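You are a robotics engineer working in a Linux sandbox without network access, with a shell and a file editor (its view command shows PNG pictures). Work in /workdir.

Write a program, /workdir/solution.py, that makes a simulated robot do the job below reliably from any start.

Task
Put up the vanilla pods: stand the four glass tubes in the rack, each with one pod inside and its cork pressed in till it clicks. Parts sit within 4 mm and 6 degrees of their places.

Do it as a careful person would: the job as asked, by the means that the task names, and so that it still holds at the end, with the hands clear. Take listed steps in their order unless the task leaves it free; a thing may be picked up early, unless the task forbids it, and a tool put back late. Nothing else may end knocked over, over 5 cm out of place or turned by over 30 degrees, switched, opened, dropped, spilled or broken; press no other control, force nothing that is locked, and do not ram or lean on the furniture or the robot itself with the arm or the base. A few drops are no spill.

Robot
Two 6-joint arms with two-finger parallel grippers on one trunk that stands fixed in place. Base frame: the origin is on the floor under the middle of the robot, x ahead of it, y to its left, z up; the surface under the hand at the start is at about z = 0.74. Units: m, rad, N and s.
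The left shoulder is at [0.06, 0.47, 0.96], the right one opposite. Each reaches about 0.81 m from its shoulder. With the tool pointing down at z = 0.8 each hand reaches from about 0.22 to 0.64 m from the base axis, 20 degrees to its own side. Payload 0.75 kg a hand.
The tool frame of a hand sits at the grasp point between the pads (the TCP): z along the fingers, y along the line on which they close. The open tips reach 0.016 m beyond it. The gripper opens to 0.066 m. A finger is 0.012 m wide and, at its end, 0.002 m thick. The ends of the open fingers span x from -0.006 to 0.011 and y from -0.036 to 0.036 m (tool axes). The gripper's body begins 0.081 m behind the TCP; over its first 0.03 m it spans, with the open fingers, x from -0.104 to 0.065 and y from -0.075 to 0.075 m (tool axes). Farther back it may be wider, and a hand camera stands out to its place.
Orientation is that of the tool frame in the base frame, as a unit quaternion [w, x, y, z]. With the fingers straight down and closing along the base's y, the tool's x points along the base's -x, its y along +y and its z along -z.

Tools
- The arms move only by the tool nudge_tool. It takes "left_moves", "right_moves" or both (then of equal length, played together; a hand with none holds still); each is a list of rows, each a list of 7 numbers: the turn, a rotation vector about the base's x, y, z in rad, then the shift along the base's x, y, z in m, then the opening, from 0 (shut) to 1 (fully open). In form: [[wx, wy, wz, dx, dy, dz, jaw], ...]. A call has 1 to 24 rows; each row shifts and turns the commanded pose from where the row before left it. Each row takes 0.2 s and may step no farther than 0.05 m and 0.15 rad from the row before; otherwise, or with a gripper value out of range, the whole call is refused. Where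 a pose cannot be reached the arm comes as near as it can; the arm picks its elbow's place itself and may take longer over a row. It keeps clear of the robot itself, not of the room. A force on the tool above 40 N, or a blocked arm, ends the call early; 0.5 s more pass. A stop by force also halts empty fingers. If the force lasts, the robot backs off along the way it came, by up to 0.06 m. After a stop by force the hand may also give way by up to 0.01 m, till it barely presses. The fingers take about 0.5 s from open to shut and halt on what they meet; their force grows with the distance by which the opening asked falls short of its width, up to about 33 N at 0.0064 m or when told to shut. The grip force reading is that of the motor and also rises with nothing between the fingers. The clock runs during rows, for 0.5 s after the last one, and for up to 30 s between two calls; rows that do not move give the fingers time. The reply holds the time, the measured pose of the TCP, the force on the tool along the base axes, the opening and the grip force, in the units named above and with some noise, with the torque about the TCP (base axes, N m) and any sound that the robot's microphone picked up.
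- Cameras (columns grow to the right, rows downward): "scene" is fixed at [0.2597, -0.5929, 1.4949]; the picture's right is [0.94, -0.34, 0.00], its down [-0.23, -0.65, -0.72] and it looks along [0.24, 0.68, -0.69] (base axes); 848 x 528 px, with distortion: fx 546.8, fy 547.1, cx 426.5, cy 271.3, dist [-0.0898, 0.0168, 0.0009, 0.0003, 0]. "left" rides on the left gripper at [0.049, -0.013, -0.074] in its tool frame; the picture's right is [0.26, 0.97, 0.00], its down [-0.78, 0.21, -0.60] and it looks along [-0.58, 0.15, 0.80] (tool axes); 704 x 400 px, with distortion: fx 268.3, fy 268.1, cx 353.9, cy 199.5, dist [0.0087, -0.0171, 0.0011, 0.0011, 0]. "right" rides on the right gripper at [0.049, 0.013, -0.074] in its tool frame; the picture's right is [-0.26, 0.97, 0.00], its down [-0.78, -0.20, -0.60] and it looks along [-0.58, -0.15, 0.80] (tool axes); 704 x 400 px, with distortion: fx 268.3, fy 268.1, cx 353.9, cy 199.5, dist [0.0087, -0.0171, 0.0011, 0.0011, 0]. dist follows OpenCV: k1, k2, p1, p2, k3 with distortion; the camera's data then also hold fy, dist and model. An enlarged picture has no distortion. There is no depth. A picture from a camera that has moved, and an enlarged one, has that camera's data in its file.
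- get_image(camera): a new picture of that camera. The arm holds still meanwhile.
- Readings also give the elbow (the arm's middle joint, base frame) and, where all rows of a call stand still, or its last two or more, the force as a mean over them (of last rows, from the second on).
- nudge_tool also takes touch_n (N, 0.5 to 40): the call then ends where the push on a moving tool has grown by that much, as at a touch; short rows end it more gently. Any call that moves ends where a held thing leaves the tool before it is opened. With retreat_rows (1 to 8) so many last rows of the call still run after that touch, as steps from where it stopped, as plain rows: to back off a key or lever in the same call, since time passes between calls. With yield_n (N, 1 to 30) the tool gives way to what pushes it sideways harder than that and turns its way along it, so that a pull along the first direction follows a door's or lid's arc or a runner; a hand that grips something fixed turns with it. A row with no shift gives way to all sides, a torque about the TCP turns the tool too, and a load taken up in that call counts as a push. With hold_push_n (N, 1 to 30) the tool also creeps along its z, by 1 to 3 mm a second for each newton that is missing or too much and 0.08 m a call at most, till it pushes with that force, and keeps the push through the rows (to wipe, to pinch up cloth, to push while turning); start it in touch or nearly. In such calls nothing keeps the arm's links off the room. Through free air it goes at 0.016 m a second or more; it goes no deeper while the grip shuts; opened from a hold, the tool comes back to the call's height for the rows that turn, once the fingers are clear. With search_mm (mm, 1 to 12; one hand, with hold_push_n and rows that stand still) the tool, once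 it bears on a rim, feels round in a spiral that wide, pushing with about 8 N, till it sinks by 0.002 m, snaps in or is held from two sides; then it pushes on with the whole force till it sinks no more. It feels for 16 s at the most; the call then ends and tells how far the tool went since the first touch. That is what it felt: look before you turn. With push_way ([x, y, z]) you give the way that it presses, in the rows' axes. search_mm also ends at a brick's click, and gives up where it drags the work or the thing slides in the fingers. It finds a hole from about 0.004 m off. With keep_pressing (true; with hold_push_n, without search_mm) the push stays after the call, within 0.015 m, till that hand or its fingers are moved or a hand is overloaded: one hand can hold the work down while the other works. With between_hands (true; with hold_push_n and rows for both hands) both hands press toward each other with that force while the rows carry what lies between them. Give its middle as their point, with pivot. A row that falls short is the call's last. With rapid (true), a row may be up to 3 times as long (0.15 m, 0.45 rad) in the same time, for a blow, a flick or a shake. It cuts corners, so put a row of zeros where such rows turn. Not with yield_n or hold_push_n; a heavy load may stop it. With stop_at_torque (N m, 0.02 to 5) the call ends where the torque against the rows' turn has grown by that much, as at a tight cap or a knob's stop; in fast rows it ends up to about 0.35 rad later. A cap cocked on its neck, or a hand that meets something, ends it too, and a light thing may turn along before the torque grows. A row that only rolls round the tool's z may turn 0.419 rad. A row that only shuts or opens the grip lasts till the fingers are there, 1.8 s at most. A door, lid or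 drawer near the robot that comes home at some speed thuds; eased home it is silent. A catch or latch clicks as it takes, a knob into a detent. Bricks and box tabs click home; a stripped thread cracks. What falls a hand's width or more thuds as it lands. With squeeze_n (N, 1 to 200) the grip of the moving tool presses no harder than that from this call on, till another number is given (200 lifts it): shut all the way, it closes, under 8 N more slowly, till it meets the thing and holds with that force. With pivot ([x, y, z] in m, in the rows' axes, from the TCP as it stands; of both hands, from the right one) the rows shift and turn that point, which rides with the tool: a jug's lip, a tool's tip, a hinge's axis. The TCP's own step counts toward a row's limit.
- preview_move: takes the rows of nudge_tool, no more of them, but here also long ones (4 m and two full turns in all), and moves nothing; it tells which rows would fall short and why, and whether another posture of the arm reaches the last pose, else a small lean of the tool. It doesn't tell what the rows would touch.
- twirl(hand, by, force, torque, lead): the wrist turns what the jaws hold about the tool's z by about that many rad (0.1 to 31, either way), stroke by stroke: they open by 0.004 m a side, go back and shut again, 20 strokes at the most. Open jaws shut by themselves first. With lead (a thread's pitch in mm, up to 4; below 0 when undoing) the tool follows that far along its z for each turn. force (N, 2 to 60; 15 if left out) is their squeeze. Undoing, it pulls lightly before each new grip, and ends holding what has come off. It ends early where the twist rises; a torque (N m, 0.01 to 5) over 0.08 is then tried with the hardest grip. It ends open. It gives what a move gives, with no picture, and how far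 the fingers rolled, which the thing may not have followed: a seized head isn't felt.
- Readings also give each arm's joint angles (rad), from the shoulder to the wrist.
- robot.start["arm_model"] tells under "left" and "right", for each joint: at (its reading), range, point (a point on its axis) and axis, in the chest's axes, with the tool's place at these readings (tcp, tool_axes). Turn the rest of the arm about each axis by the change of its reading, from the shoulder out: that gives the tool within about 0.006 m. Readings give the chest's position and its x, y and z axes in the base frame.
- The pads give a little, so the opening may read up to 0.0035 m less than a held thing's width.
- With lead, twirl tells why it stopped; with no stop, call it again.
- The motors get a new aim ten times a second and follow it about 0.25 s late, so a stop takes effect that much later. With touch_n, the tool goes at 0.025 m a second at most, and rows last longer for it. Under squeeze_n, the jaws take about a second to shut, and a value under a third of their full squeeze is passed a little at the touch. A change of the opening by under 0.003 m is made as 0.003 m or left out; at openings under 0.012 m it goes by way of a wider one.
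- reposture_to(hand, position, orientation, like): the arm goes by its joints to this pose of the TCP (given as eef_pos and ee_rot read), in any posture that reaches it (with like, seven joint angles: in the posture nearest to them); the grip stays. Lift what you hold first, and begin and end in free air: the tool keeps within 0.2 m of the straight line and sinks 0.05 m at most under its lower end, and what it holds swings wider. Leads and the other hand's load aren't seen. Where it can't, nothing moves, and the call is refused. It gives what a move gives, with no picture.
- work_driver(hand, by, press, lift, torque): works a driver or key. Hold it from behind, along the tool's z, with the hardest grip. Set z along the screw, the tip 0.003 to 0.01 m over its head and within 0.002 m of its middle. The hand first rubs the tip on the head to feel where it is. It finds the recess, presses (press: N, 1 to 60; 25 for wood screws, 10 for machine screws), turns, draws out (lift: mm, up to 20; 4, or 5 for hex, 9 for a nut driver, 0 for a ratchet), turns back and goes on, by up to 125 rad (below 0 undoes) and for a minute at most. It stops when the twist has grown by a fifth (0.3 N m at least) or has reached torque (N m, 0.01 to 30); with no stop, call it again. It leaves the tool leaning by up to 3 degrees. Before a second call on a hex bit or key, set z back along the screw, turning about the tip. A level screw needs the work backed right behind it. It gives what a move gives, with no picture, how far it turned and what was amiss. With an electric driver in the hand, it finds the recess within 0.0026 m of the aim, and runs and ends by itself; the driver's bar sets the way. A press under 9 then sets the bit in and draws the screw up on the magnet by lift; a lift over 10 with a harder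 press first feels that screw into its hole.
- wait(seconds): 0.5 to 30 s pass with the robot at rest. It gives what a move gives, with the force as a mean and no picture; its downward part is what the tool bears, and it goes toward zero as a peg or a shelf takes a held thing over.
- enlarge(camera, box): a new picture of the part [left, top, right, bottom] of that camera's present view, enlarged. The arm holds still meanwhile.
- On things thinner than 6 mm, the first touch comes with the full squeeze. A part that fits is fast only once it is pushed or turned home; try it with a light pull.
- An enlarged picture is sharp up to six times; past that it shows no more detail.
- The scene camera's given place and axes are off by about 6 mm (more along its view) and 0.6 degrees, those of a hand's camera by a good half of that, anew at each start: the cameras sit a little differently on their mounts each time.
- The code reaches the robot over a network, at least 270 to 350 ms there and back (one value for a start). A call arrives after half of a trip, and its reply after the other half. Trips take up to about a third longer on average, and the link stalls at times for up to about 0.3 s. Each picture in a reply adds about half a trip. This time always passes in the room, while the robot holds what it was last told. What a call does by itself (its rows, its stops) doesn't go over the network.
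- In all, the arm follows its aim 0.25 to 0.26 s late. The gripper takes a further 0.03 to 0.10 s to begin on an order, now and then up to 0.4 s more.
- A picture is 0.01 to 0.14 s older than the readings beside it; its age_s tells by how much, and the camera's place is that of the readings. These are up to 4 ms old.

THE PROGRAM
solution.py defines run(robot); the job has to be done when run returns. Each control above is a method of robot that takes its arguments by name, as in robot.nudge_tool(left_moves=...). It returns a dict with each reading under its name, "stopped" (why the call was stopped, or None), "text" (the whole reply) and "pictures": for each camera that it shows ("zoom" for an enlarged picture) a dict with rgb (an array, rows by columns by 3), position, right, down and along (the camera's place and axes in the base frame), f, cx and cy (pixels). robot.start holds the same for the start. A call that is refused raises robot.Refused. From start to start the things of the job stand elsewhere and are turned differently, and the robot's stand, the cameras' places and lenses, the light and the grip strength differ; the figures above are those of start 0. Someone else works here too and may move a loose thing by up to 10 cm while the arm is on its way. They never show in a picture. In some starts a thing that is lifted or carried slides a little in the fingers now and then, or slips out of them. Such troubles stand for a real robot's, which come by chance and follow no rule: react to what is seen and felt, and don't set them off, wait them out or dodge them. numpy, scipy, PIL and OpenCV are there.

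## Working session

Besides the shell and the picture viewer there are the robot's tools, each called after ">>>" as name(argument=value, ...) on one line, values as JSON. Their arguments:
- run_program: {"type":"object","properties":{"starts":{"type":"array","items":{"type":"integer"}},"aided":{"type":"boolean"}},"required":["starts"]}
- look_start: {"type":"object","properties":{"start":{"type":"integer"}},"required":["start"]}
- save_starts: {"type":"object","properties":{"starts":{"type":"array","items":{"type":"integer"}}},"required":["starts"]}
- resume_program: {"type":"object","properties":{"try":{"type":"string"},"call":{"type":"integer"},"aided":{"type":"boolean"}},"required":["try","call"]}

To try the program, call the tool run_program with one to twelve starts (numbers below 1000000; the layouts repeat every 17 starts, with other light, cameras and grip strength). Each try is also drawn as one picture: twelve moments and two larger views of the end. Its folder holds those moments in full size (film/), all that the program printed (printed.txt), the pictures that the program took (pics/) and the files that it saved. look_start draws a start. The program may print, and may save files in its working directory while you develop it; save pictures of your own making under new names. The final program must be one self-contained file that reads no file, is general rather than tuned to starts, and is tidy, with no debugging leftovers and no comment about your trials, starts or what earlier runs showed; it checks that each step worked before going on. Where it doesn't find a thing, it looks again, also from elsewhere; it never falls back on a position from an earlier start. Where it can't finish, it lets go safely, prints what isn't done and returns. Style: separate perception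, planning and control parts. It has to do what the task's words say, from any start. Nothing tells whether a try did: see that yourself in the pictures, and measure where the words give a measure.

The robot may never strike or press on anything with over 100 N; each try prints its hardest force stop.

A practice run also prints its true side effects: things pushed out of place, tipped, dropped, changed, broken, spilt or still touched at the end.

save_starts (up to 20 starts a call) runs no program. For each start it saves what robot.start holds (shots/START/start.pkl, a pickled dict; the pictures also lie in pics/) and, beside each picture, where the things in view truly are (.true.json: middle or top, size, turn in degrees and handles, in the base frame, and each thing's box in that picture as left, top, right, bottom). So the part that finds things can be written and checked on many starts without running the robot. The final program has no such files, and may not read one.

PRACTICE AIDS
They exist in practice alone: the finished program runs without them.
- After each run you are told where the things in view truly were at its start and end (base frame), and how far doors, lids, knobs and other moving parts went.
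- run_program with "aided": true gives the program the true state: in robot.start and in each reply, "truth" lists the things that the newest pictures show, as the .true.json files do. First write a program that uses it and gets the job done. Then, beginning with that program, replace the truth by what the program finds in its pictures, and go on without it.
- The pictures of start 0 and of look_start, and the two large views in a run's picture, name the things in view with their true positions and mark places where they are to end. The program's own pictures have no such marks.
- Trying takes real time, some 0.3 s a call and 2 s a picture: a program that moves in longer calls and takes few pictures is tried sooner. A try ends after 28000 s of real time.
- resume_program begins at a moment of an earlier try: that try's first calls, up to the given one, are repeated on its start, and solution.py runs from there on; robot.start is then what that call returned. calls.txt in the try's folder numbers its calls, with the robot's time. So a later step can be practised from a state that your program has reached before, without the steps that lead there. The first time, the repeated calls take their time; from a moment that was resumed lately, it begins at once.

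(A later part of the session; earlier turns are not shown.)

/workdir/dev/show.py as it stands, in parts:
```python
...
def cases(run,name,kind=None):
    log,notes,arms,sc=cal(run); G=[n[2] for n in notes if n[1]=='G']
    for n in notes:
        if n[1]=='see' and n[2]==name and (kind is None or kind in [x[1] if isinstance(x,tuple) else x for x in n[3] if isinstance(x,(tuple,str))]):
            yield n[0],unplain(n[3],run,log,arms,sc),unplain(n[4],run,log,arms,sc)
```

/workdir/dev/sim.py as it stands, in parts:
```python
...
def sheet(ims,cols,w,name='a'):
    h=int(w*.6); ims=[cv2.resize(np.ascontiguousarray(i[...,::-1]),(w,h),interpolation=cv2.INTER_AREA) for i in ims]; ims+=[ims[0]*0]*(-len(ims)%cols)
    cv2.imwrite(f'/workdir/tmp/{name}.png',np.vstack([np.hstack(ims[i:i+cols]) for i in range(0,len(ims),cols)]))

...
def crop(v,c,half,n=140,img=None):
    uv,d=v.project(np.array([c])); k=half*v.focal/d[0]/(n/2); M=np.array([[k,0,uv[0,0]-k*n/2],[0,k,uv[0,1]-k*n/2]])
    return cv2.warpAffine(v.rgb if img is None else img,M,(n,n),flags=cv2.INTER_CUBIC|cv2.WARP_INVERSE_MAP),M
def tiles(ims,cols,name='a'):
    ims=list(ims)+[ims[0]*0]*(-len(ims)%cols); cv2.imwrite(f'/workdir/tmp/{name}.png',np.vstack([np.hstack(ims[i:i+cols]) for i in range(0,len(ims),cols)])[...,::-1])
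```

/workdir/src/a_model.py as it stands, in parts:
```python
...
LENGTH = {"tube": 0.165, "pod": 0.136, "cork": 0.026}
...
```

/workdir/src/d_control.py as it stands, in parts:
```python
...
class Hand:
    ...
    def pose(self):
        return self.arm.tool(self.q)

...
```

```bash
cd /workdir; cat src/d_control.py src/e_job.py
```

```text
# =============================================================================
# Control: moving the arms, gripping, taking pictures
# =============================================================================

class Setback(Exception):
    """A step could not be done or did not work; the job looks again and tries anew."""


class Hand:
    """Drives one arm, whose soft joints sag and stick within a band of friction round their command."""

    SAG = np.array([0, -21, -7, 2, 0, 0]) * 1e-3
    FRICTION = np.array([2.5, 10.5, 4.5, 2.5, 2.5, 2]) * 1e-3
    SCATTER = np.array([1, 2, 1.5, 1.5, 1.5, 1.5]) * 1e-3
    STIFFNESS = np.array([64, 200, 235, 75, 80, 60])

    def __init__(self, rig, name):
        self.rig, self.name, self.arm = rig, name, Arm(name)
        self.arm.mount = inverse(self.arm.nominal(self.q)) @ reported_pose(rig.readings["pictures"][name])
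        self.sag = self.SAG.copy()
        self.command = None  # joint command; None while it is not known
        self.jaw = 1.0
        self.held = None

    @property
    def q(self):
        return np.delete(np.array(self.rig.readings[self.name + "_joint angles"], float), 2)

    @property
    def pose(self):
        return self.arm.tool(self.q)

    @property
    def opening(self):
        return self.rig.readings[self.name + "_gripper_width"]

    def anchor(self):
        """Command the present posture absolutely, so that the command is known."""
        command = np.clip(self.q, JOINT_LOW - 0.05, JOINT_HIGH + 0.05) + self.sag
        pose = self.arm.nominal(command)
        self.rig.call("reposture_to", hand=self.name, position=pose[:3, 3].tolist(),
                      orientation=np.roll(Rotation.from_matrix(pose[:3, :3]).as_quat(), 1).tolist(),
                      like=np.insert(command, 2, 0.0).tolist())
        self.command = command

    def send(self, commands, **options):
        """Play joint commands as rows of the tool; returns the text of the replies."""
        if self.command is None:
            self.anchor()
        commands = np.vstack([joint_line(self.command, commands[0], 0.05), commands[1:]])
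        poses = self.arm.nominal(commands)
        rows = np.column_stack([turn_between(poses[:-1], poses[1:]), np.diff(poses[:, :3, 3], axis=0),
                                np.full(len(commands) - 1, self.jaw)])
        text, self.command = "", None
        for chunk in np.array_split(rows, (len(rows) + 23) // 24):
            reply = self.rig.call("nudge_tool", **{self.name + "_moves": chunk.tolist()}, **options)
            text += reply["text"]
            if reply["stopped"] or "out of reach" in reply["text"]:
                raise Setback(f"the {self.name} arm stopped: {reply['stopped'] or 'out of reach'}")
        self.command = commands[-1]
        return text

    def follow(self, postures, step=0.028, strain=None):
        """Go through the postures by about `step` metres a row.

        `strain` is added to the commands to bear a load. Without it the way is free and the sag is learned.
        """
        corners = np.vstack([self.q, postures])
        line = np.vstack([corners[:1]] + [joint_line(a, b, 0.005)[1:] for a, b in zip(corners, corners[1:])])
        poses = self.arm.nominal(line)
        effort = np.maximum(np.linalg.norm(np.diff(poses[:, :3, 3], axis=0), axis=1) / step,
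                            np.linalg.norm(turn_between(poses[:-1], poses[1:]), axis=1) / min(0.095, 6 * step))
        effort = np.r_[0, np.cumsum(effort + 1e-9)]
        marks = np.linspace(0, effort[-1], int(effort[-1]) + 2)[1:]
        offset = self.sag if strain is None else self.sag + strain
        commands, reached, way = [], self.q, np.zeros(6)
        for target in np.column_stack([np.interp(marks, effort, joint) for joint in line.T]):
            moving = np.abs(target - reached) > 0.0005
            way = np.where(moving, np.sign(target - reached), way)
            reached = np.where(moving, target, reached)
            commands.append(reached + offset + way * self.FRICTION)
        text = self.send(np.array(commands + commands[-1:] * 2 + [reached + offset]))
        if strain is None:
            self.sag = np.clip(self.sag + 0.5 * (reached - self.q), self.SAG - 0.02, self.SAG + 0.02)
        return text

    def slide(self, pose, step=0.012, strain=None):
        """Take the tool straight to a pose."""
        line = tool_line(self.arm, self.pose, pose)
        if joint_margin(line[1:]).min() < -0.06 or np.abs(np.diff(line, axis=0)).max() > 0.3:
            raise Setback(f"the {self.name} arm has no straight way")
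        return self.follow(line[1:], step, strain)

    def settle(self, pose, point=np.zeros(3), tolerance=0.001):
        """Trim the tool's pose, above all at a point of the tool frame, by as few joints as will do."""
        for _ in range(8):
            slopes = self.arm.slopes(self.q, point) * [[1], [1], [0.6], [0.04], [0.04], [0.04]]
            error = np.r_[(carry(pose, point[None]) - carry(self.pose, point[None]))[0] * [1, 1, 0.6],
                          0.04 * turn_between(self.pose, pose)]
            if np.linalg.norm(error) < tolerance:
                return
            trims = []
            for used in itertools.product((0, 1), repeat=6):
                moved = slopes * used
                trim = np.linalg.solve(moved.T @ moved + 1e-4 * np.eye(6), moved.T @ error)
                trims.append((((error - moved @ trim) ** 2).sum() + ((moved * self.SCATTER) ** 2).sum(), trim))
            trim = min(trims, key=lambda entry: entry[0])[1]
            if not trim.any():
                return
            self.follow([self.q + trim])

    def haul(self, poses):
        """Take the tool through poses against a level drag that is learned on the way."""
        pull = np.zeros(3)
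        for pose in poses:
            behind = (pose - self.pose)[:3, 3] * [1, 1, 0]
            strain = self.strain_for(np.linalg.norm(pull) * unit(behind), np.zeros(3))
            self.follow([self.arm.solve(pose)], 0.008, strain)
            pull = min(8.0, max(0.0, np.linalg.norm(pull) + 150 * (pose - self.pose)[:3, 3] @ unit(behind))) * unit(behind)

    def strain_for(self, force, point):
        """Joint deflections with which a point of the tool frame pushes with the force."""
        return force @ self.arm.slopes(self.q, point)[:3] / self.STIFFNESS

    def relax(self):
        """Stop pushing on anything."""
        self.send((self.q + self.sag)[None])

    def grip(self, opening, squeeze=None):
        """Set the opening in metres, and wait for the fingers."""
        self.jaw = float(np.clip(opening / FULL_OPENING, 0, 1))
        if self.command is None:
            self.anchor()
        self.send(np.tile(self.command, (4 if squeeze else 2, 1)), **({"squeeze_n": squeeze} if squeeze else {}))


class Rig:
    """The robot with its two hands and three cameras."""

    def __init__(self, robot):
        self.robot, self.readings = robot, dict(robot.start)
        self.lenses = dict(robot.start["pictures"])
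        self.scene = Camera()
        self.hands = {name: Hand(self, name) for name in SIDES}

    def call(self, tool, **arguments):
        try:
            reply = getattr(self.robot, tool)(**arguments)
        except self.robot.Refused as refusal:
            raise Setback(f"{tool} was refused: {refusal}") from refusal
        self.readings.update(reply)
        return reply

    def other(self, hand):
        return next(each for each in self.hands.values() if each is not hand)

    def solids_of(self, hand):
        return arm_solids(hand.arm, hand.q, hand.opening)

    def travel(self, hand, goal, solids):
        """Move a hand through free air to a posture."""
        opening = hand.opening if hand.held else max(hand.opening, hand.jaw * FULL_OPENING)
        path = plan_path(hand.arm, hand.q, goal, opening, solids + self.solids_of(self.other(hand)), hand.held)
        if path is None:
            raise Setback(f"the {hand.name} arm has no free path")
        hand.follow(path)

    def camera_pose(self, name):
        if name == "scene":
            return self.scene.corrected(reported_pose(self.lenses[name]), None)
        return self.hands[name].pose @ self.hands[name].arm.camera_in_tool()

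    def look(self, name, points=None):
        """A view from a camera, enlarged so that it just holds the points; None if they are out of sight."""
        lens = self.lenses[name]
        size = np.array(lens["rgb"].shape[1::-1])
        low, high = np.zeros(2), size
        if points is not None:
            local = carry(inverse(self.camera_pose(name)), points)
            flat = np.clip(local[:, :2] / np.maximum(local[:, 2:], 0.02), -1.4, 1.4)
            flat *= 1 + lens["dist"][0] * (flat ** 2).sum(1, keepdims=True)
            pixels = np.clip(flat * lens["f"] + [lens["cx"], lens["cy"]], 0, size)
            if np.ptp(pixels, axis=0).min() < 3:
                return None
            span = size * np.clip((np.ptp(pixels, axis=0) / size).max(), 1 / 6, 1)
            low = np.clip((pixels.min(0) + pixels.max(0) - span) / 2, 0, size - span)
            high = low + span
        reply = self.call("enlarge", camera=name, box=np.r_[low, high].round().astype(int).tolist())
        blockers = [(hand.arm, hand.q, hand.opening) for hand in self.hands.values()]
        if name == "scene":
            return View(reply["pictures"]["zoom"], self.scene, None, blockers)
        return View(reply["pictures"]["zoom"], self.hands[name].arm, self.hands[name].q, blockers)

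    def look_with(self, names, points):
        return [view for view in (self.look(name, points) for name in names) if view is not None]


# =============================================================================
# The job
# =============================================================================

KINDS = ("tube", "pod", "cork")
SURVEY_AREAS = [box_points([x - 0.15, x + 0.15], [y - 0.2, y + 0.2], [TABLE])
                for x, y in ((0.55, 0.42), (0.55, 0.1), (0.55, -0.25), (0.33, -0.2), (0.33, 0.25))]
GRIP_WIDTH = {"tube": (0.019, 0.027), "pod": (0.002, 0.011), "cork": (0.022, 0.031)}


def surround(part, margin):
    """Corners of a box round a part."""
    wide, long = RADIUS[part.kind] + margin, LENGTH[part.kind] / 2 + margin
    return carry(part.pose, box_points([-wide, wide], [-wide, wide], [-long, long]))


class Job:
    def __init__(self, robot):
        self.rig, self.world = Rig(robot), World()
        self.hands = list(self.rig.hands.values())
        self.eye = self.rig.camera_pose("scene")[:3, 3]
        self.rests = {hand: plan_rest(hand.arm, self.eye) for hand in self.hands}

    # ------------------------------------------------------------------ getting ready

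    def park(self, hands, solids):
        for hand in hands:
            if np.abs(hand.q - self.rests[hand]).max() > 0.05:
                hand.jaw = 0.0
                self.rig.travel(hand, self.rests[hand], solids)

    def calibrate(self):
        """Find the boards and the rack, and learn from them where the hands and cameras truly are."""
        solids = world_solids(World()) + [block(np.eye(4), (0.3, -1, 0), (1, 1, 0.82))]
        self.park(self.hands[::-1], solids)
        views = [self.rig.look("scene")]
        fixtures = {name: find_fixture(views, name) for name in FIXTURE_RANGE}
        if any(place is None for place in fixtures.values()):
            raise Setback("the rack or a board is not in sight")
        views += [self.rig.look("scene", area) for area in SURVEY_AREAS[:3]]
        for hand in self.hands:
            for posture in np.radians(CALIBRATION_POSTURES[hand.name]):
                self.rig.travel(hand, posture, solids)
                views.append(self.rig.look(hand.name))
            self.park([hand], solids)
        if not calibrate(views, fixtures):
            raise Setback("the pictures do not agree with each other")
        self.world.fixtures = fixtures

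    def survey(self):
        """With the arms out of the way, find everything anew."""
        self.park(self.hands, world_solids(self.world))
        views = [self.rig.look("scene", area) for area in SURVEY_AREAS]
        self.world = find_world(views, self.world)

    def draw_rack(self):
        """Draw the rack to where both hands reach over it. Returns whether it had to be moved."""
        plan = plan_drag([hand.arm for hand in self.hands], self.world)
        if plan is None:
            return False
        arm, places, tools = plan
        hand = self.rig.hands[arm.name]
        hand.jaw = 1.0
        self.rig.travel(hand, arm.solve(tools[0] @ shift(-STANDOFF * UP)), world_solids(self.world))
        seen = refit_fixture(self.rig.look_with(("scene", hand.name), rack_outline(places[0])), "rack", places[0])
        if seen is None or np.abs((seen - places[0]) * [1, 1, 0.1]).max() > 0.005:
            raise Setback("the rack is not where it was seen")
        try:
            if not self.reach_in(hand, flat_pose(*seen) @ inverse(flat_pose(*places[0])) @ tools[0]):
                raise Setback("the fingers did not get round the rack")
            hand.grip(0, 33)
            if hand.opening < 0.05:
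                raise Setback("the fingers did not get hold of the rack")
            hand.haul(shift(0.002 * UP) @ tools[1:])
        finally:
            hand.relax()
            hand.grip(FULL_OPENING)
            hand.slide(hand.pose @ shift(-STANDOFF * UP), strain=0)
        self.world.fixtures["rack"] = places[-1]
        return True

    @staticmethod
    def reach_in(hand, pick):
        """Bring the open fingers round a thing. Returns whether they got there."""
        hand.slide(pick @ shift(-0.028 * UP))
        hand.settle(pick @ shift(-0.028 * UP), tolerance=0.0015)
        hand.slide(pick, 0.008, strain=0)
        if distance(hand.pose, pick) > 0.008:
            return False
        hand.settle(pick)
        return distance(hand.pose, pick) < 0.004

    # ------------------------------------------------------------------ taking a part

    def choose(self, kind, hole):
        """The hand, part and pick pose to go on with, and whether the part can go straight to the hole."""
        pairs = [(hand, part) for hand in self.hands for part in self.world.loose if part.kind == kind]
        for planner in (plan_transfer, plan_relay):
            plans = [planner(hand.arm, self.world, part, hole) for hand, part in pairs]
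            if any(np.isfinite(cost) for cost, _ in plans):
                best = np.argmin([cost for cost, _ in plans])
                return pairs[best] + (plans[best][1], planner)
        raise Setback(f"no {kind} is within reach" if pairs else f"no loose {kind} is in sight")

    def fetch(self, hand, part, pick, replan):
        """Go to a part, look at it from near by, grip it and lift it."""
        handling = HANDLING[part.kind]
        hand.jaw = handling.opening / FULL_OPENING
        for _ in range(3):
            self.rig.travel(hand, hand.arm.solve(pick @ shift(-STANDOFF * UP)), world_solids(self.world))
            views = self.rig.look_with(("scene", hand.name), surround(part, 0.03))
            seen = refit_part(views, part, self.world)
            if seen is None:
                raise Setback(f"the {part.kind} is not where it was seen")
            moved = distance(seen.pose, part.pose) + 0.03 * np.linalg.norm(turn_between(seen.pose, part.pose))
            pick, part.pose = seen.pose @ inverse(part.pose) @ pick, seen.pose
            if moved < 0.006:
                break
            cost, pick = replan()
            if not np.isfinite(cost):
                raise Setback(f"the {part.kind} is not within reach")
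        else:
            raise Setback(f"the {part.kind} is seen in a new place each time")
        if self.reach_in(hand, pick):
            hand.grip(0, handling.squeeze)
        if not self.grips(hand, part.kind):
            hand.grip(handling.opening)
            hand.slide(pick @ shift(-STANDOFF * UP))
            raise Setback(f"the fingers did not get hold of the {part.kind}")
        hand.held = Part(part.kind, inverse(pick) @ part.pose)
        self.world.loose.remove(part)
        hand.slide(shift(0.06 * UP) @ pick)
        self.check_hold(hand)

    @staticmethod
    def grips(hand, kind):
        return GRIP_WIDTH[kind][0] < hand.opening < GRIP_WIDTH[kind][1]

    def check_hold(self, hand):
        if hand.opening < GRIP_WIDTH[hand.held.kind][0] / 2:
            kind, hand.held = hand.held.kind, None
            raise Setback(f"the {kind} slipped out of the fingers")

    def let_go(self, hand):
        """Open the fingers and draw them back."""
        hand.grip(2 * RADIUS[hand.held.kind] + 0.012)
        hand.held = None
        hand.slide(hand.pose @ shift(-0.025 * UP), 0.008)
        hand.slide(hand.pose @ shift((0.025 - STANDOFF) * UP))

    def lay_down(self, hand, hole):
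        """Lay the held part on the free table."""
        kind = hand.held.kind
        tools, cost = plan_laying(hand.arm, self.world, kind, inverse(hand.held.pose)[None], hole)
        if not np.isfinite(cost[0]):
            raise Setback(f"there is no place to lay the {kind} down")
        self.rig.travel(hand, hand.arm.solve(shift(0.04 * UP) @ tools[0]), world_solids(self.world))
        self.check_hold(hand)
        hand.slide(shift(0.008 * UP) @ tools[0])
        hand.settle(tools[0])
        self.world.loose.append(Part(kind, hand.pose @ hand.held.pose))
        self.let_go(hand)

    # ------------------------------------------------------------------ putting a part in place

    def watch(self, watcher, points, solids):
        """Bring a hand to where its camera sees the points."""
        watcher.jaw = 0.0
        for posture in plan_view(watcher.arm, watcher.q, points, solids, self.eye)[:4]:
            try:
                if np.abs(posture - watcher.q).max() > 0.01:
                    self.rig.travel(watcher, posture, world_solids(self.world))
                return
            except Setback:
                continue
        self.park([watcher], world_solids(self.world))

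    def plan_place(self, hand, hole):
        """Tool poses at which the held part waits above its hole and is let go in it."""
        held = hand.held
        tools, cost = best_places(hand.arm, self.world, held.kind, hole, held.pose[None], world_solids(self.world))
        if not np.isfinite(cost[0]):
            raise Setback(f"the {held.kind} cannot be put in as it is held")
        return shift((HANDLING[held.kind].entry + HOVER - release_height(held.kind, held.pose)) * UP) @ tools[0], tools[0]

    def aim(self, hand, hole):
        """Hold the part just above its hole, as seen from two sides. Returns the tool pose that puts it in."""
        kind, watcher = hand.held.kind, self.rig.other(hand)
        hover, place = self.plan_place(hand, hole)
        waiting = Part(kind, hover @ hand.held.pose)
        points = carry(waiting.pose, np.linspace(-LENGTH[kind] / 2 - HOVER + 0.004, LENGTH[kind] / 2, 5)[:, None] * UP)
        busy = [solid for tool in (hover, place, place @ shift(-STANDOFF * UP))
                for solid in arm_solids(hand.arm, hand.arm.solve(tool), 0.04)]
        self.watch(watcher, points, world_solids(self.world) + busy + self.rig.solids_of(hand))
        for _ in range(5):
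            foot = carry(hand.held.pose, -LENGTH[kind] / 2 * UP[None])[0]
            if distance(hand.pose, hover) > 0.01:
                self.rig.travel(hand, hand.arm.solve(hover), world_solids(self.world))
            hand.settle(hover, foot)
            self.check_hold(hand)
            believed = Part(kind, hand.pose @ hand.held.pose)
            area = np.vstack([surround(believed, 0.025), surround(Part("tube", self.world.seat("tube", hole)), 0.03)])
            views = self.rig.look_with(("scene", watcher.name, hand.name), area)
            refit_place(views, self.world, hole)
            seen = refit_held(views, believed, hand.pose)
            if seen is None:
                raise Setback(f"the {kind} is not seen in the fingers")
            hand.held.pose = inverse(hand.pose) @ seen.pose
            hover, place = self.plan_place(hand, hole)
            ends = np.array([[-0.5], [0.5]]) * LENGTH[kind] * UP
            off = carry(hover @ hand.held.pose, ends) - carry(seen.pose, ends)
            if np.linalg.norm(off, axis=1).max() < 0.004:
                return place
        raise Setback(f"the {kind} does not come to rest above its hole")

    def lower(self, hand, place):
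        """Bring the held part down into its hole, making sure that it has entered."""
        kind = hand.held.kind
        foot = carry(hand.held.pose, -LENGTH[kind] / 2 * UP[None])[0]
        entry = shift((HANDLING[kind].entry - release_height(kind, hand.held.pose)) * UP) @ place
        hand.slide(shift(0.005 * UP) @ entry, 0.006)
        hand.settle(shift(0.005 * UP) @ entry, foot, 0.0007)
        inside = shift(-min(0.014, distance(entry, place)) * UP) @ entry
        hand.slide(inside, 0.004, strain=0)
        if kind == "cork":
            return self.press(hand, place)
        if hand.pose[2, 3] > inside[2, 3] + 0.006:
            hand.slide(shift(HOVER * UP) @ entry, strain=0)
            raise Setback(f"the {kind} did not enter")
        hand.slide(place, 0.008, strain=0)

    def press(self, hand, place):
        """Push the held cork home."""
        point = hand.held.pose[:3, 3]
        for force in (4, 8, 12, 16, 20, 25, 30):
            text = hand.follow([hand.q], strain=hand.strain_for(-force * UP, point))
            if "click" in text:
                break
        hand.relax()

    def put_in(self, hand, hole):
        kind = hand.held.kind
        self.lower(hand, self.aim(hand, hole))
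        self.let_go(hand)
        self.world.filled[hole].add(kind)
        views = self.rig.look_with(("scene", self.rig.other(hand).name), surround(Part("tube", self.world.seat("tube", hole)), 0.03))
        if not is_in_place(views, self.world, kind, hole):
            raise Setback(f"the {kind} is not in its place")

    # ------------------------------------------------------------------ the whole

    def missing(self):
        return [(kind, hole) for kind in KINDS for hole in reversed(range(len(HOLES)))
                if kind not in self.world.filled[hole]]

    def step(self):
        kind, hole = self.missing()[0]
        hand, part, pick, planner = self.choose(kind, hole)
        other = self.rig.other(hand)
        if clearance(hand.arm, hand.arm.solve(pick), 0.04, self.rig.solids_of(other)) < 0.06:
            self.park([other], world_solids(self.world))
        self.fetch(hand, part, pick, lambda: planner(hand.arm, self.world, part, hole))
        if planner is plan_transfer:
            self.put_in(hand, hole)
        else:
            self.lay_down(hand, hole)
            self.survey()


def run(robot):
    job = Job(robot)
    job.calibrate()
    job.survey()
    for _ in range(3):
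        if rack_offset(job.world.fixtures["rack"]) > 1 and job.draw_rack():
            job.survey()
    for _ in range(3):
        try:
            while job.missing():
                job.step()
            break
        except Setback as setback:
            print(len(REC.log), setback)
            for hand in job.hands:
                if hand.held and hand.opening < 0.002:
                    hand.held = None
            if any(hand.held for hand in job.hands):
                return
            job.survey()
    job.survey()
```

```bash
cd /workdir/dev; ls ../runs; cat t21.py; cat > t22.py <<'E'
from show import *
run=sys.argv[1]
for call,args,res in cases(run,'find_world'):
    print(call,[v.rgb.shape for v in args[0]],[round(v.focal) for v in args[0]],len(res.loose),res.filled)
    last=args[0]
    if call==int(sys.argv[2]) : sheet([v.rgb for v in args[0]],2,800)
E
python t22.py 016_start0 0;  python t22.py 016_start3 0; python t22.py 016_start11 0; python t22.py 016_start12 0
```

```text
002_start1
003_start12
004_start12
005_start12
005_start3
005_start6
005_start9
006_start13
006_start6
007_start1
007_start15
007_start6
009_start1
010_start0
010_start1004
010_start11
010_start12
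010_start14
010_start2
010_start4
010_start7
010_start8
010_start9
011_start12
011_start7
012_start0
012_start9
013_start9
014_start9
015_start9
016_start0
016_start11
016_start12
016_start3
from show import *
O=make_outlines()
def esc(views,kind,poses,reach):
    t=0
    for v in views:
        e,s,_,_=part_evidence(v,O[kind],poses,reach); t=t+((e-.35)*s)@O[kind].weights
    return t
def efit(views,p):
    T=p.pose
    for reach,sp in((.0015,.0015),(.0007,.0005)):
        r,s=climb(lambda r:esc(views,p.kind,T@twist(r),reach)-.2*((r/[.004,.004,.004,.1,.1,1])**2).sum(1),np.zeros(6),[sp]*3+[sp/LENGTH[p.kind]]*2+[.1],5,100); T=T@twist(r)
    return T
D=[]
for run in ('016_start12','016_start3','016_start11','014_start9'):
  for name in ('refit_part','refit_held'):
    for i,a,r in cases(run,name):
        if r is None: continue
        T=efit(a[0],r)
        for k,v in enumerate(a[0]):
            e,s,f,fs=part_evidence(v,O[r.kind],T[None],.0007)
            if fs.sum()>4: D.append((run,name,r.kind,v.name if v.name=='scene' else 'own' if k==len(a[0])-1 else 'watch',f[0][fs[0]],e[0][s[0]].mean() if s.any() else 0,v.name))
pickle.dump(D,open('../tmp/col.pkl','wb'))
for kind in KINDS:
  for name in ('refit_part','refit_held'):
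    for cam in ('scene','own','watch'):
        d=[x for x in D if x[1:4]==(name,kind,cam)]
        if d:
            F=np.vstack([x[4] for x in d]); print(kind,name[6:],cam,len(d),'edge %.2f'%np.mean([x[5] for x in d]),*[np.percentile(F[:,c],[5,25,50,75,95]).round(2) for c in range(3)])
65 [(527, 848, 3), (527, 848, 3), (527, 848, 3), (527, 848, 3), (527, 848, 3)] [2337, 1591, 1303, 1403, 1749] 12 [set(), set(), set(), set()]
97 [(527, 848, 3), (527, 848, 3), (527, 848, 3), (527, 848, 3), (527, 848, 3)] [2337, 1591, 1303, 1403, 1749] 12 [set(), set(), set(), set()]
64 [(527, 848, 3), (527, 848, 3), (527, 848, 3), (527, 848, 3), (527, 848, 3)] [2116, 1551, 1103, 1169, 1646] 12 [set(), set(), set(), set()]
100 [(527, 848, 3), (527, 848, 3), (527, 848, 3), (527, 848, 3), (527, 848, 3)] [2116, 1551, 1103, 1169, 1646] 12 [set(), set(), set(), set()]
131 [(527, 848, 3), (527, 848, 3), (527, 848, 3), (527, 848, 3), (527, 848, 3)] [2116, 1551, 1103, 1169, 1646] 12 [set(), set(), set(), set()]
65 [(527, 848, 3), (527, 848, 3), (527, 848, 3), (527, 848, 3), (527, 848, 3)] [2282, 1892, 1480, 1464, 1899] 12 [set(), set(), set(), set()]
98 [(527, 848, 3), (527, 848, 3), (527, 848, 3), (527, 848, 3), (527, 848, 3)] [2282, 1892, 1480, 1464, 1899] 12 [set(), set(), set(), set()]
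434 [(527, 848, 3), (527, 848, 3), (527, 848, 3), (527, 848, 3), (527, 848, 3)] [2282, 1892, 1480, 1464, 1899] 3 [{'tube', 'pod'}, {'tube', 'pod'}, {'tube', 'pod'}, {'tube', 'pod', 'cork'}]
453 [(527, 848, 3), (527, 848, 3), (527, 848, 3), (527, 848, 3), (527, 848, 3)] [2282, 1892, 1480, 1464, 1899] 3 [{'tube', 'pod'}, {'tube', 'pod'}, {'tube', 'pod'}, {'tube', 'pod', 'cork'}]
63 [(527, 848, 3), (527, 848, 3), (527, 848, 3), (527, 848, 3), (527, 848, 3)] [1210, 1313, 1401, 1247, 1492] 12 [set(), set(), set(), set()]
93 [(527, 848, 3), (527, 848, 3), (527, 848, 3), (527, 848, 3), (527, 848, 3)] [1210, 1313, 1401, 1247, 1492] 12 [set(), set(), set(), set()]
419 [(527, 848, 3), (527, 848, 3), (527, 848, 3), (527, 848, 3), (527, 848, 3)] [1210, 1313, 1401, 1247, 1492] 2 [{'tube', 'pod'}, {'tube', 'pod'}, {'tube', 'cork', 'pod'}, {'tube', 'cork', 'pod'}]
424 [(527, 848, 3), (527, 848, 3), (527, 848, 3), (527, 848, 3), (527, 848, 3)] [1210, 1313, 1401, 1247, 1492] 2 [{'tube', 'pod'}, {'tube', 'pod'}, {'tube', 'cork', 'pod'}, {'tube', 'cork', 'pod'}]
429 [(527, 848, 3), (527, 848, 3), (527, 848, 3), (527, 848, 3), (527, 848, 3)] [1210, 1313, 1401, 1247, 1492] 2 [{'tube', 'pod'}, {'tube', 'pod'}, {'tube', 'cork', 'pod'}, {'tube', 'cork', 'pod'}]
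434 [(527, 848, 3), (527, 848, 3), (527, 848, 3), (527, 848, 3), (527, 848, 3)] [1210, 1313, 1401, 1247, 1492] 2 [{'tube', 'pod'}, {'tube', 'pod'}, {'tube', 'cork', 'pod'}, {'tube', 'cork', 'pod'}]
```

```bash
cd /workdir/dev; python t22.py 016_start12 419 >/dev/null; cp ../tmp/a.png ../tmp/b.png; python t22.py 016_start3 131 > /dev/null
```

```text
(no output)
```

View /workdir/tmp/a.png

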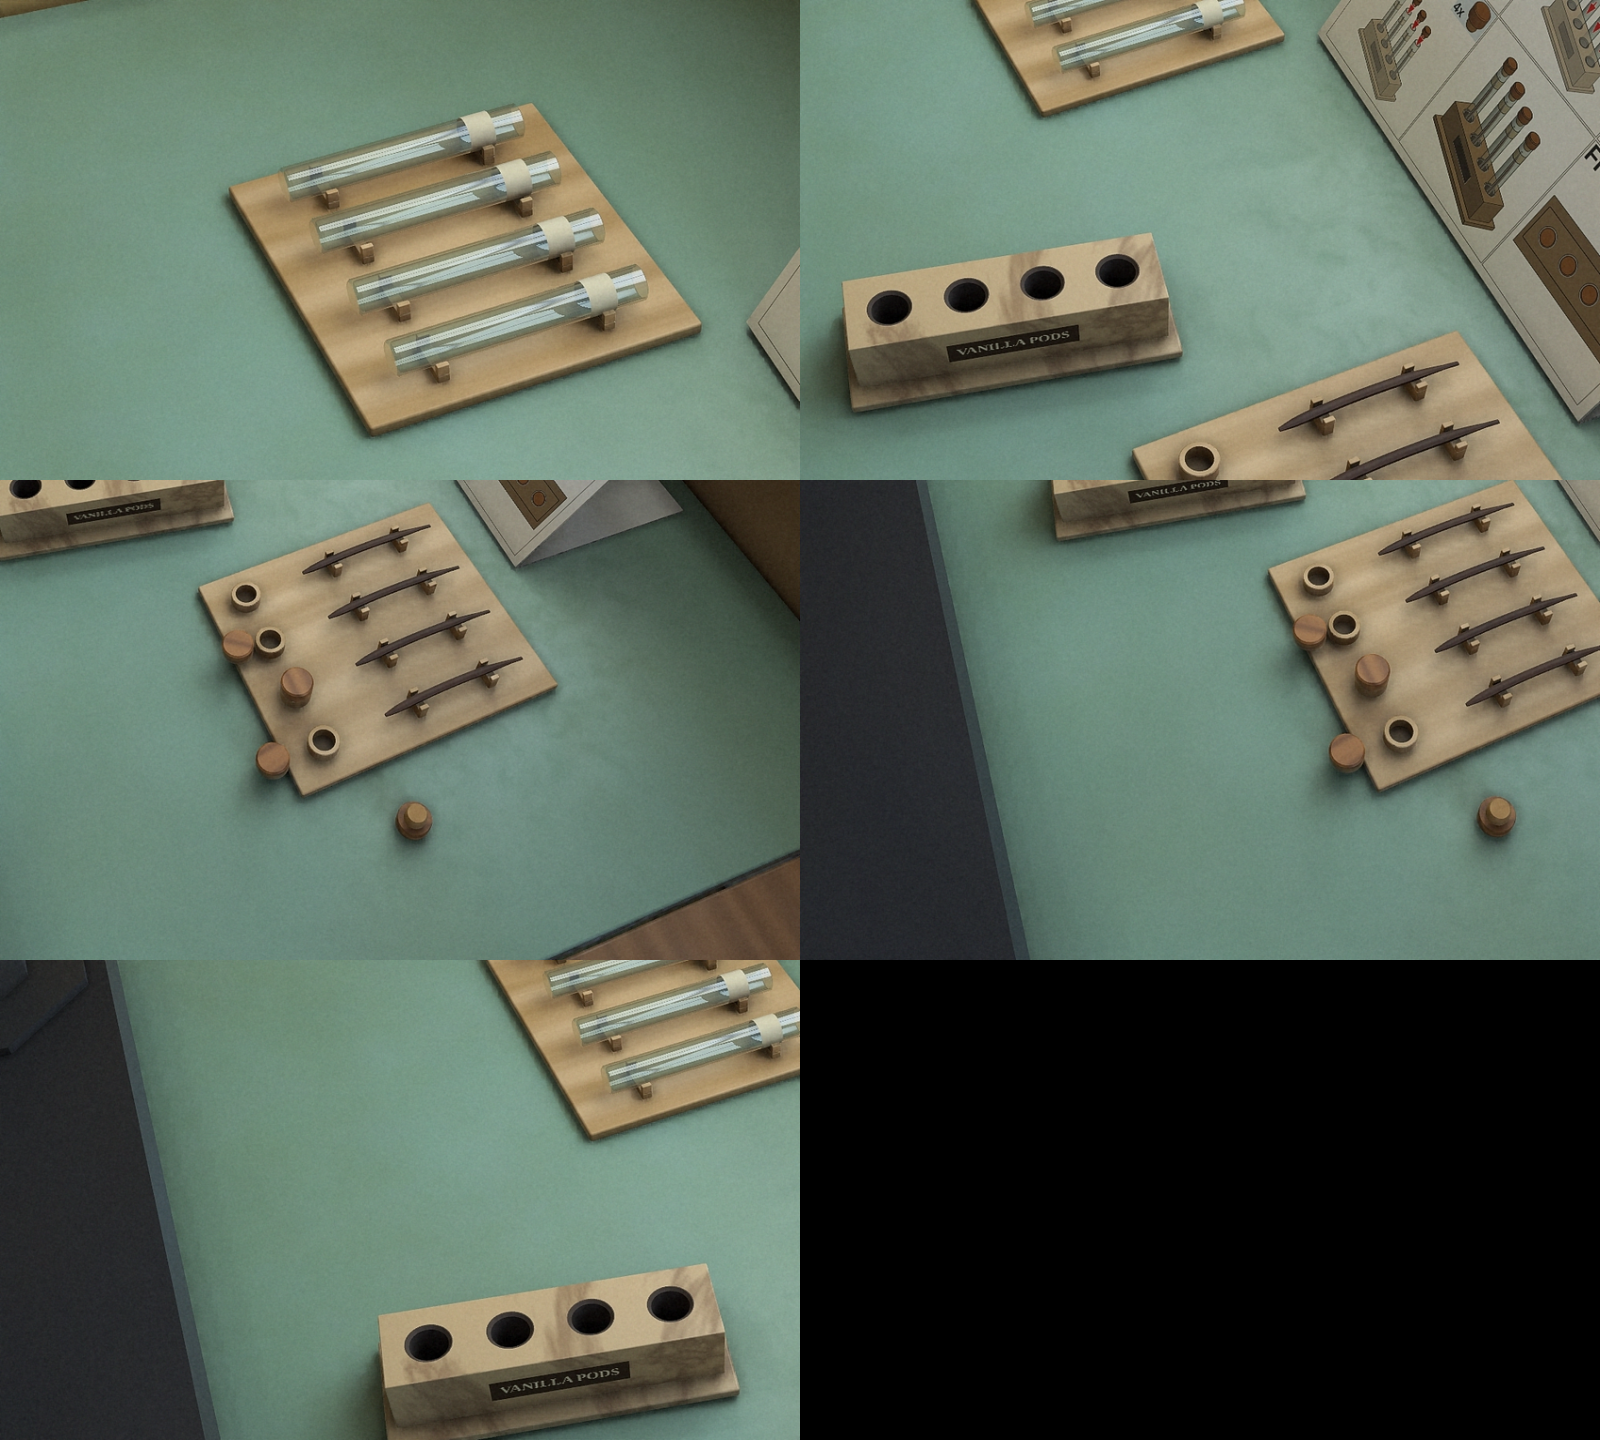

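View /workdir/tmp/b.png

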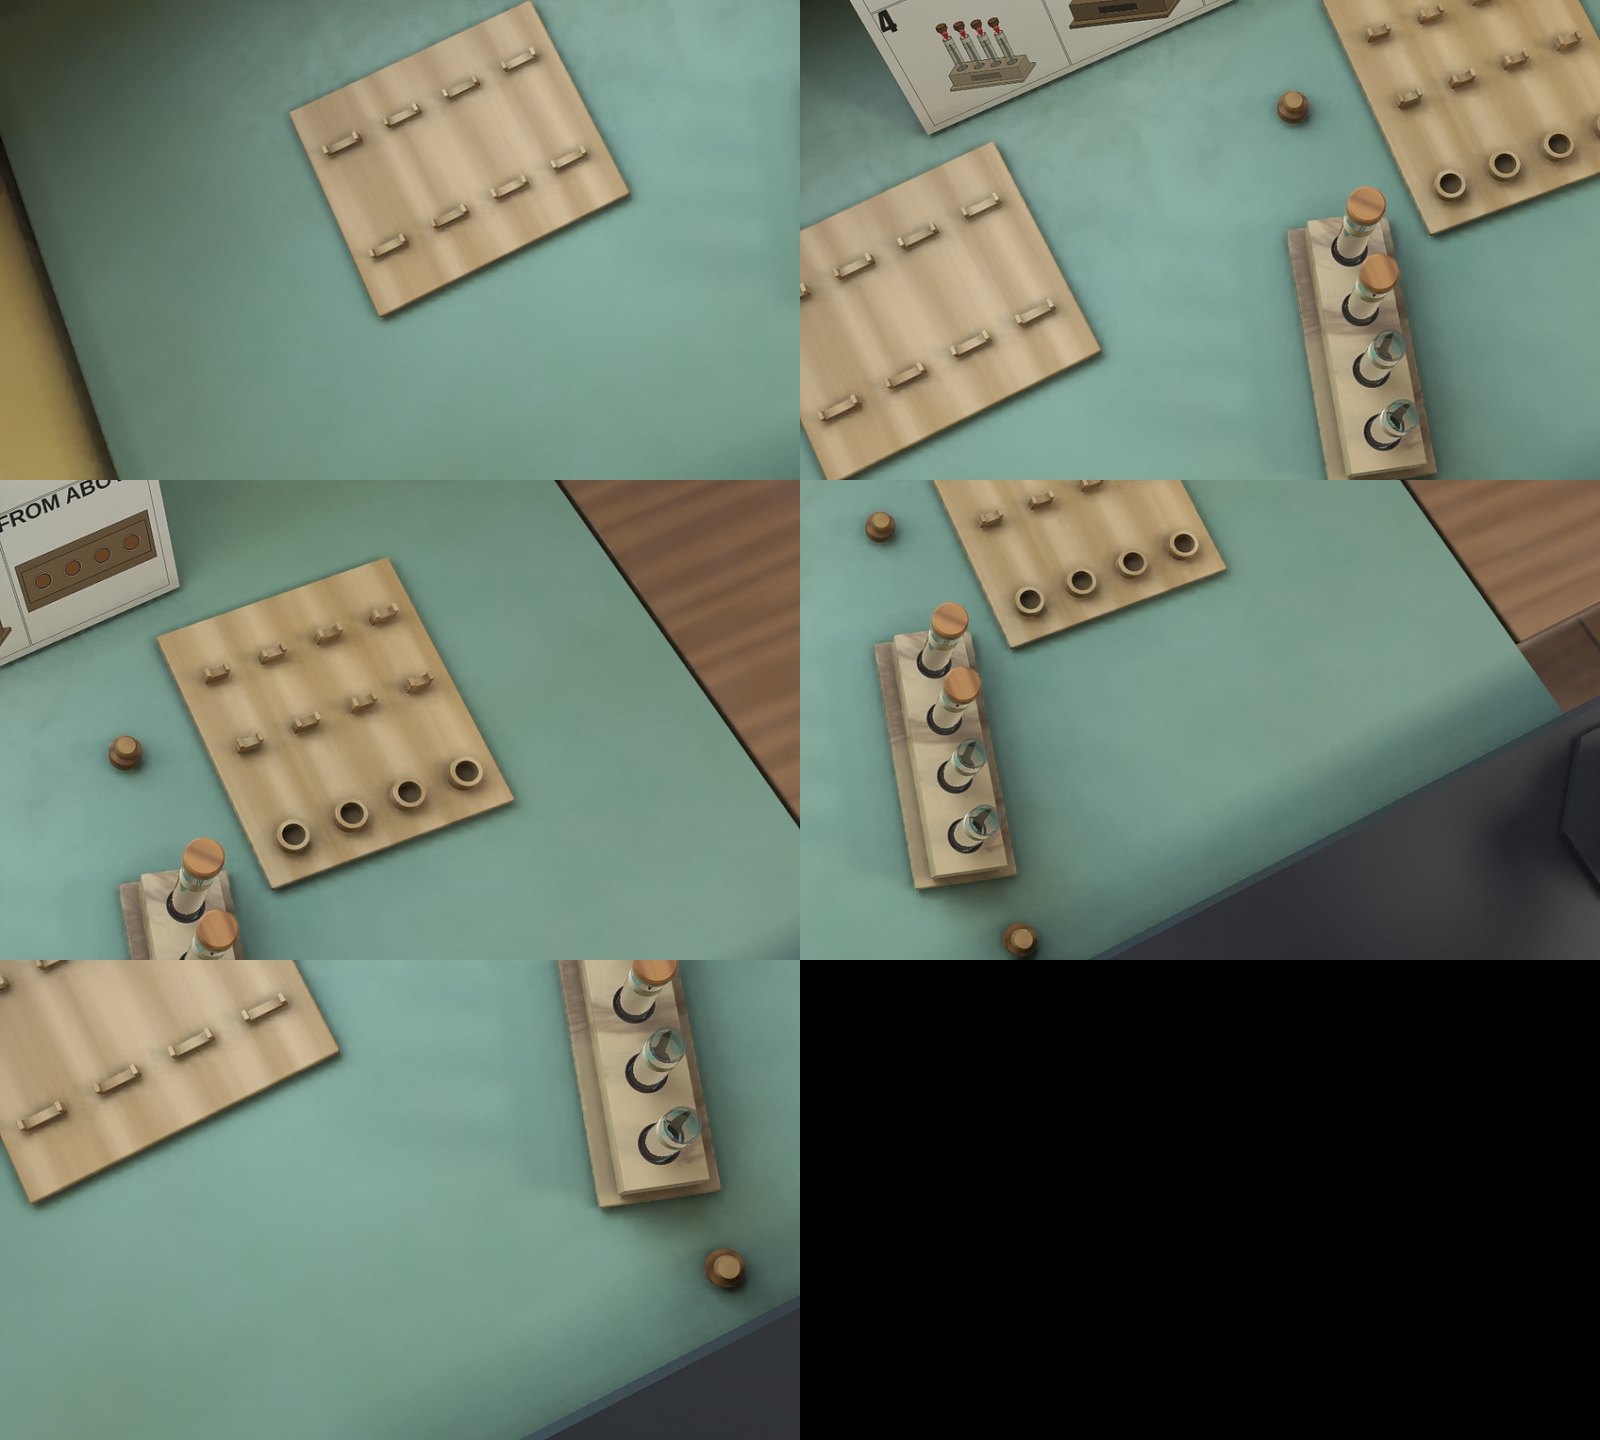

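```bash
cd /workdir/dev; cat > t23.py <<'E'
from show import *
name,kind=sys.argv[1:3]; ims=[]
for run in sys.argv[4:]:
    for k,(call,a,r) in enumerate(cases(run,name,kind)):
        if k<int(sys.argv[3]):
            p=r or a[1]; row=[crop(v,p.pose[:3,3],LENGTH[kind]/2+.025,260)[0] for v in a[0]]; row+=[row[0]*0]*((3 if name=='refit_held' else 2)-len(row)); ims+=row
tiles(ims,6)
E
python t23.py refit_part cork 3 016_start0 016_start3 016_start11 016_start12; cp ../tmp/a.png ../tmp/b.png;  python t23.py refit_held cork 2 016_start3 016_start11 016_start12; ls ../runs/016_start12 | head
```

```text
calls.txt
film
film.png
log.pkl
pics
printed.txt
solution.py
```

View /workdir/tmp/b.png

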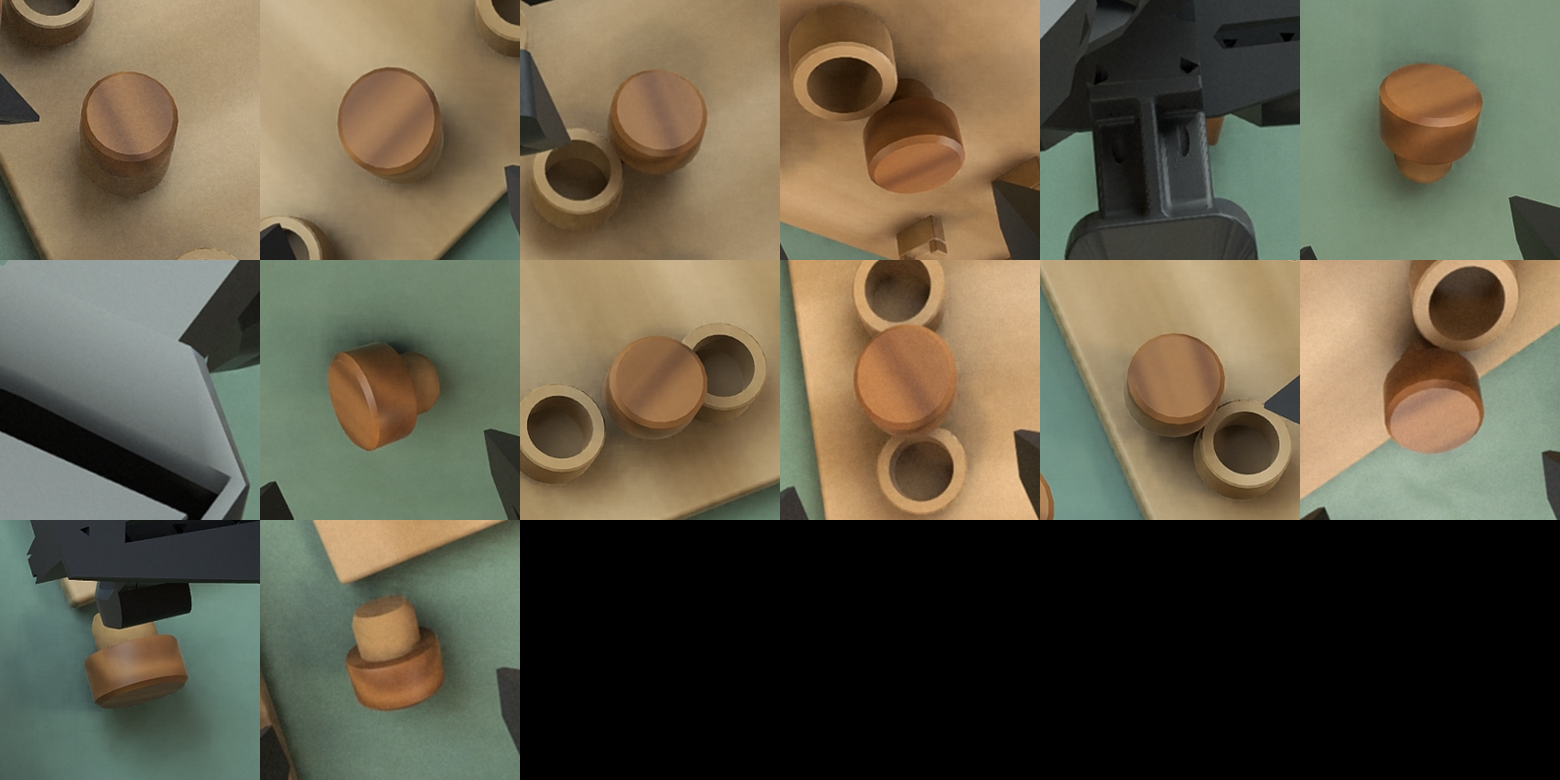

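View /workdir/tmp/a.png

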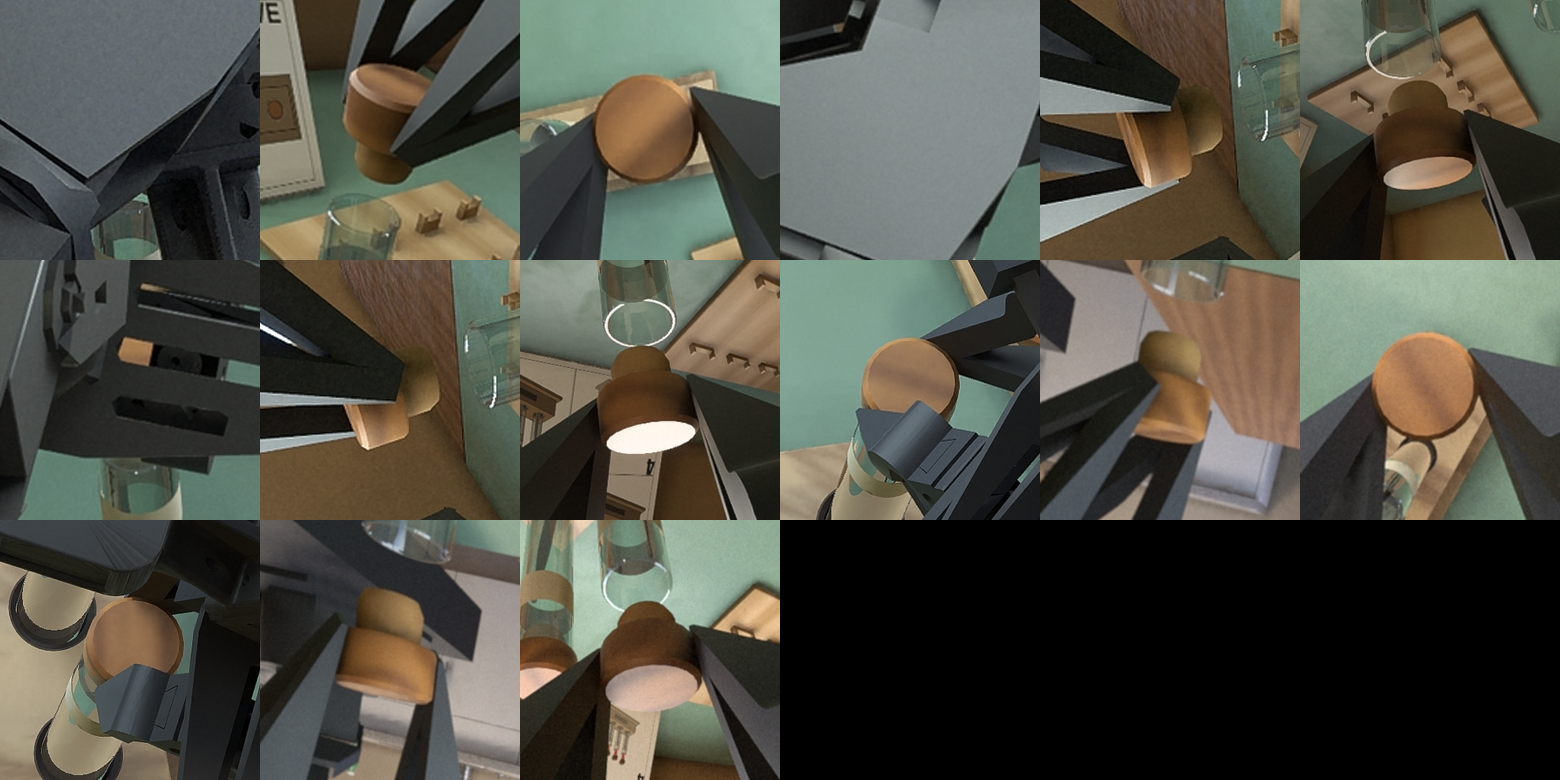

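```bash
cd /workdir/dev; python t23.py refit_held tube 2 016_start0 016_start3 016_start11 016_start12; cp ../tmp/a.png ../tmp/b.png;  python t23.py refit_held pod 2 016_start3 016_start11 016_start12
```

```text
(no output)
```

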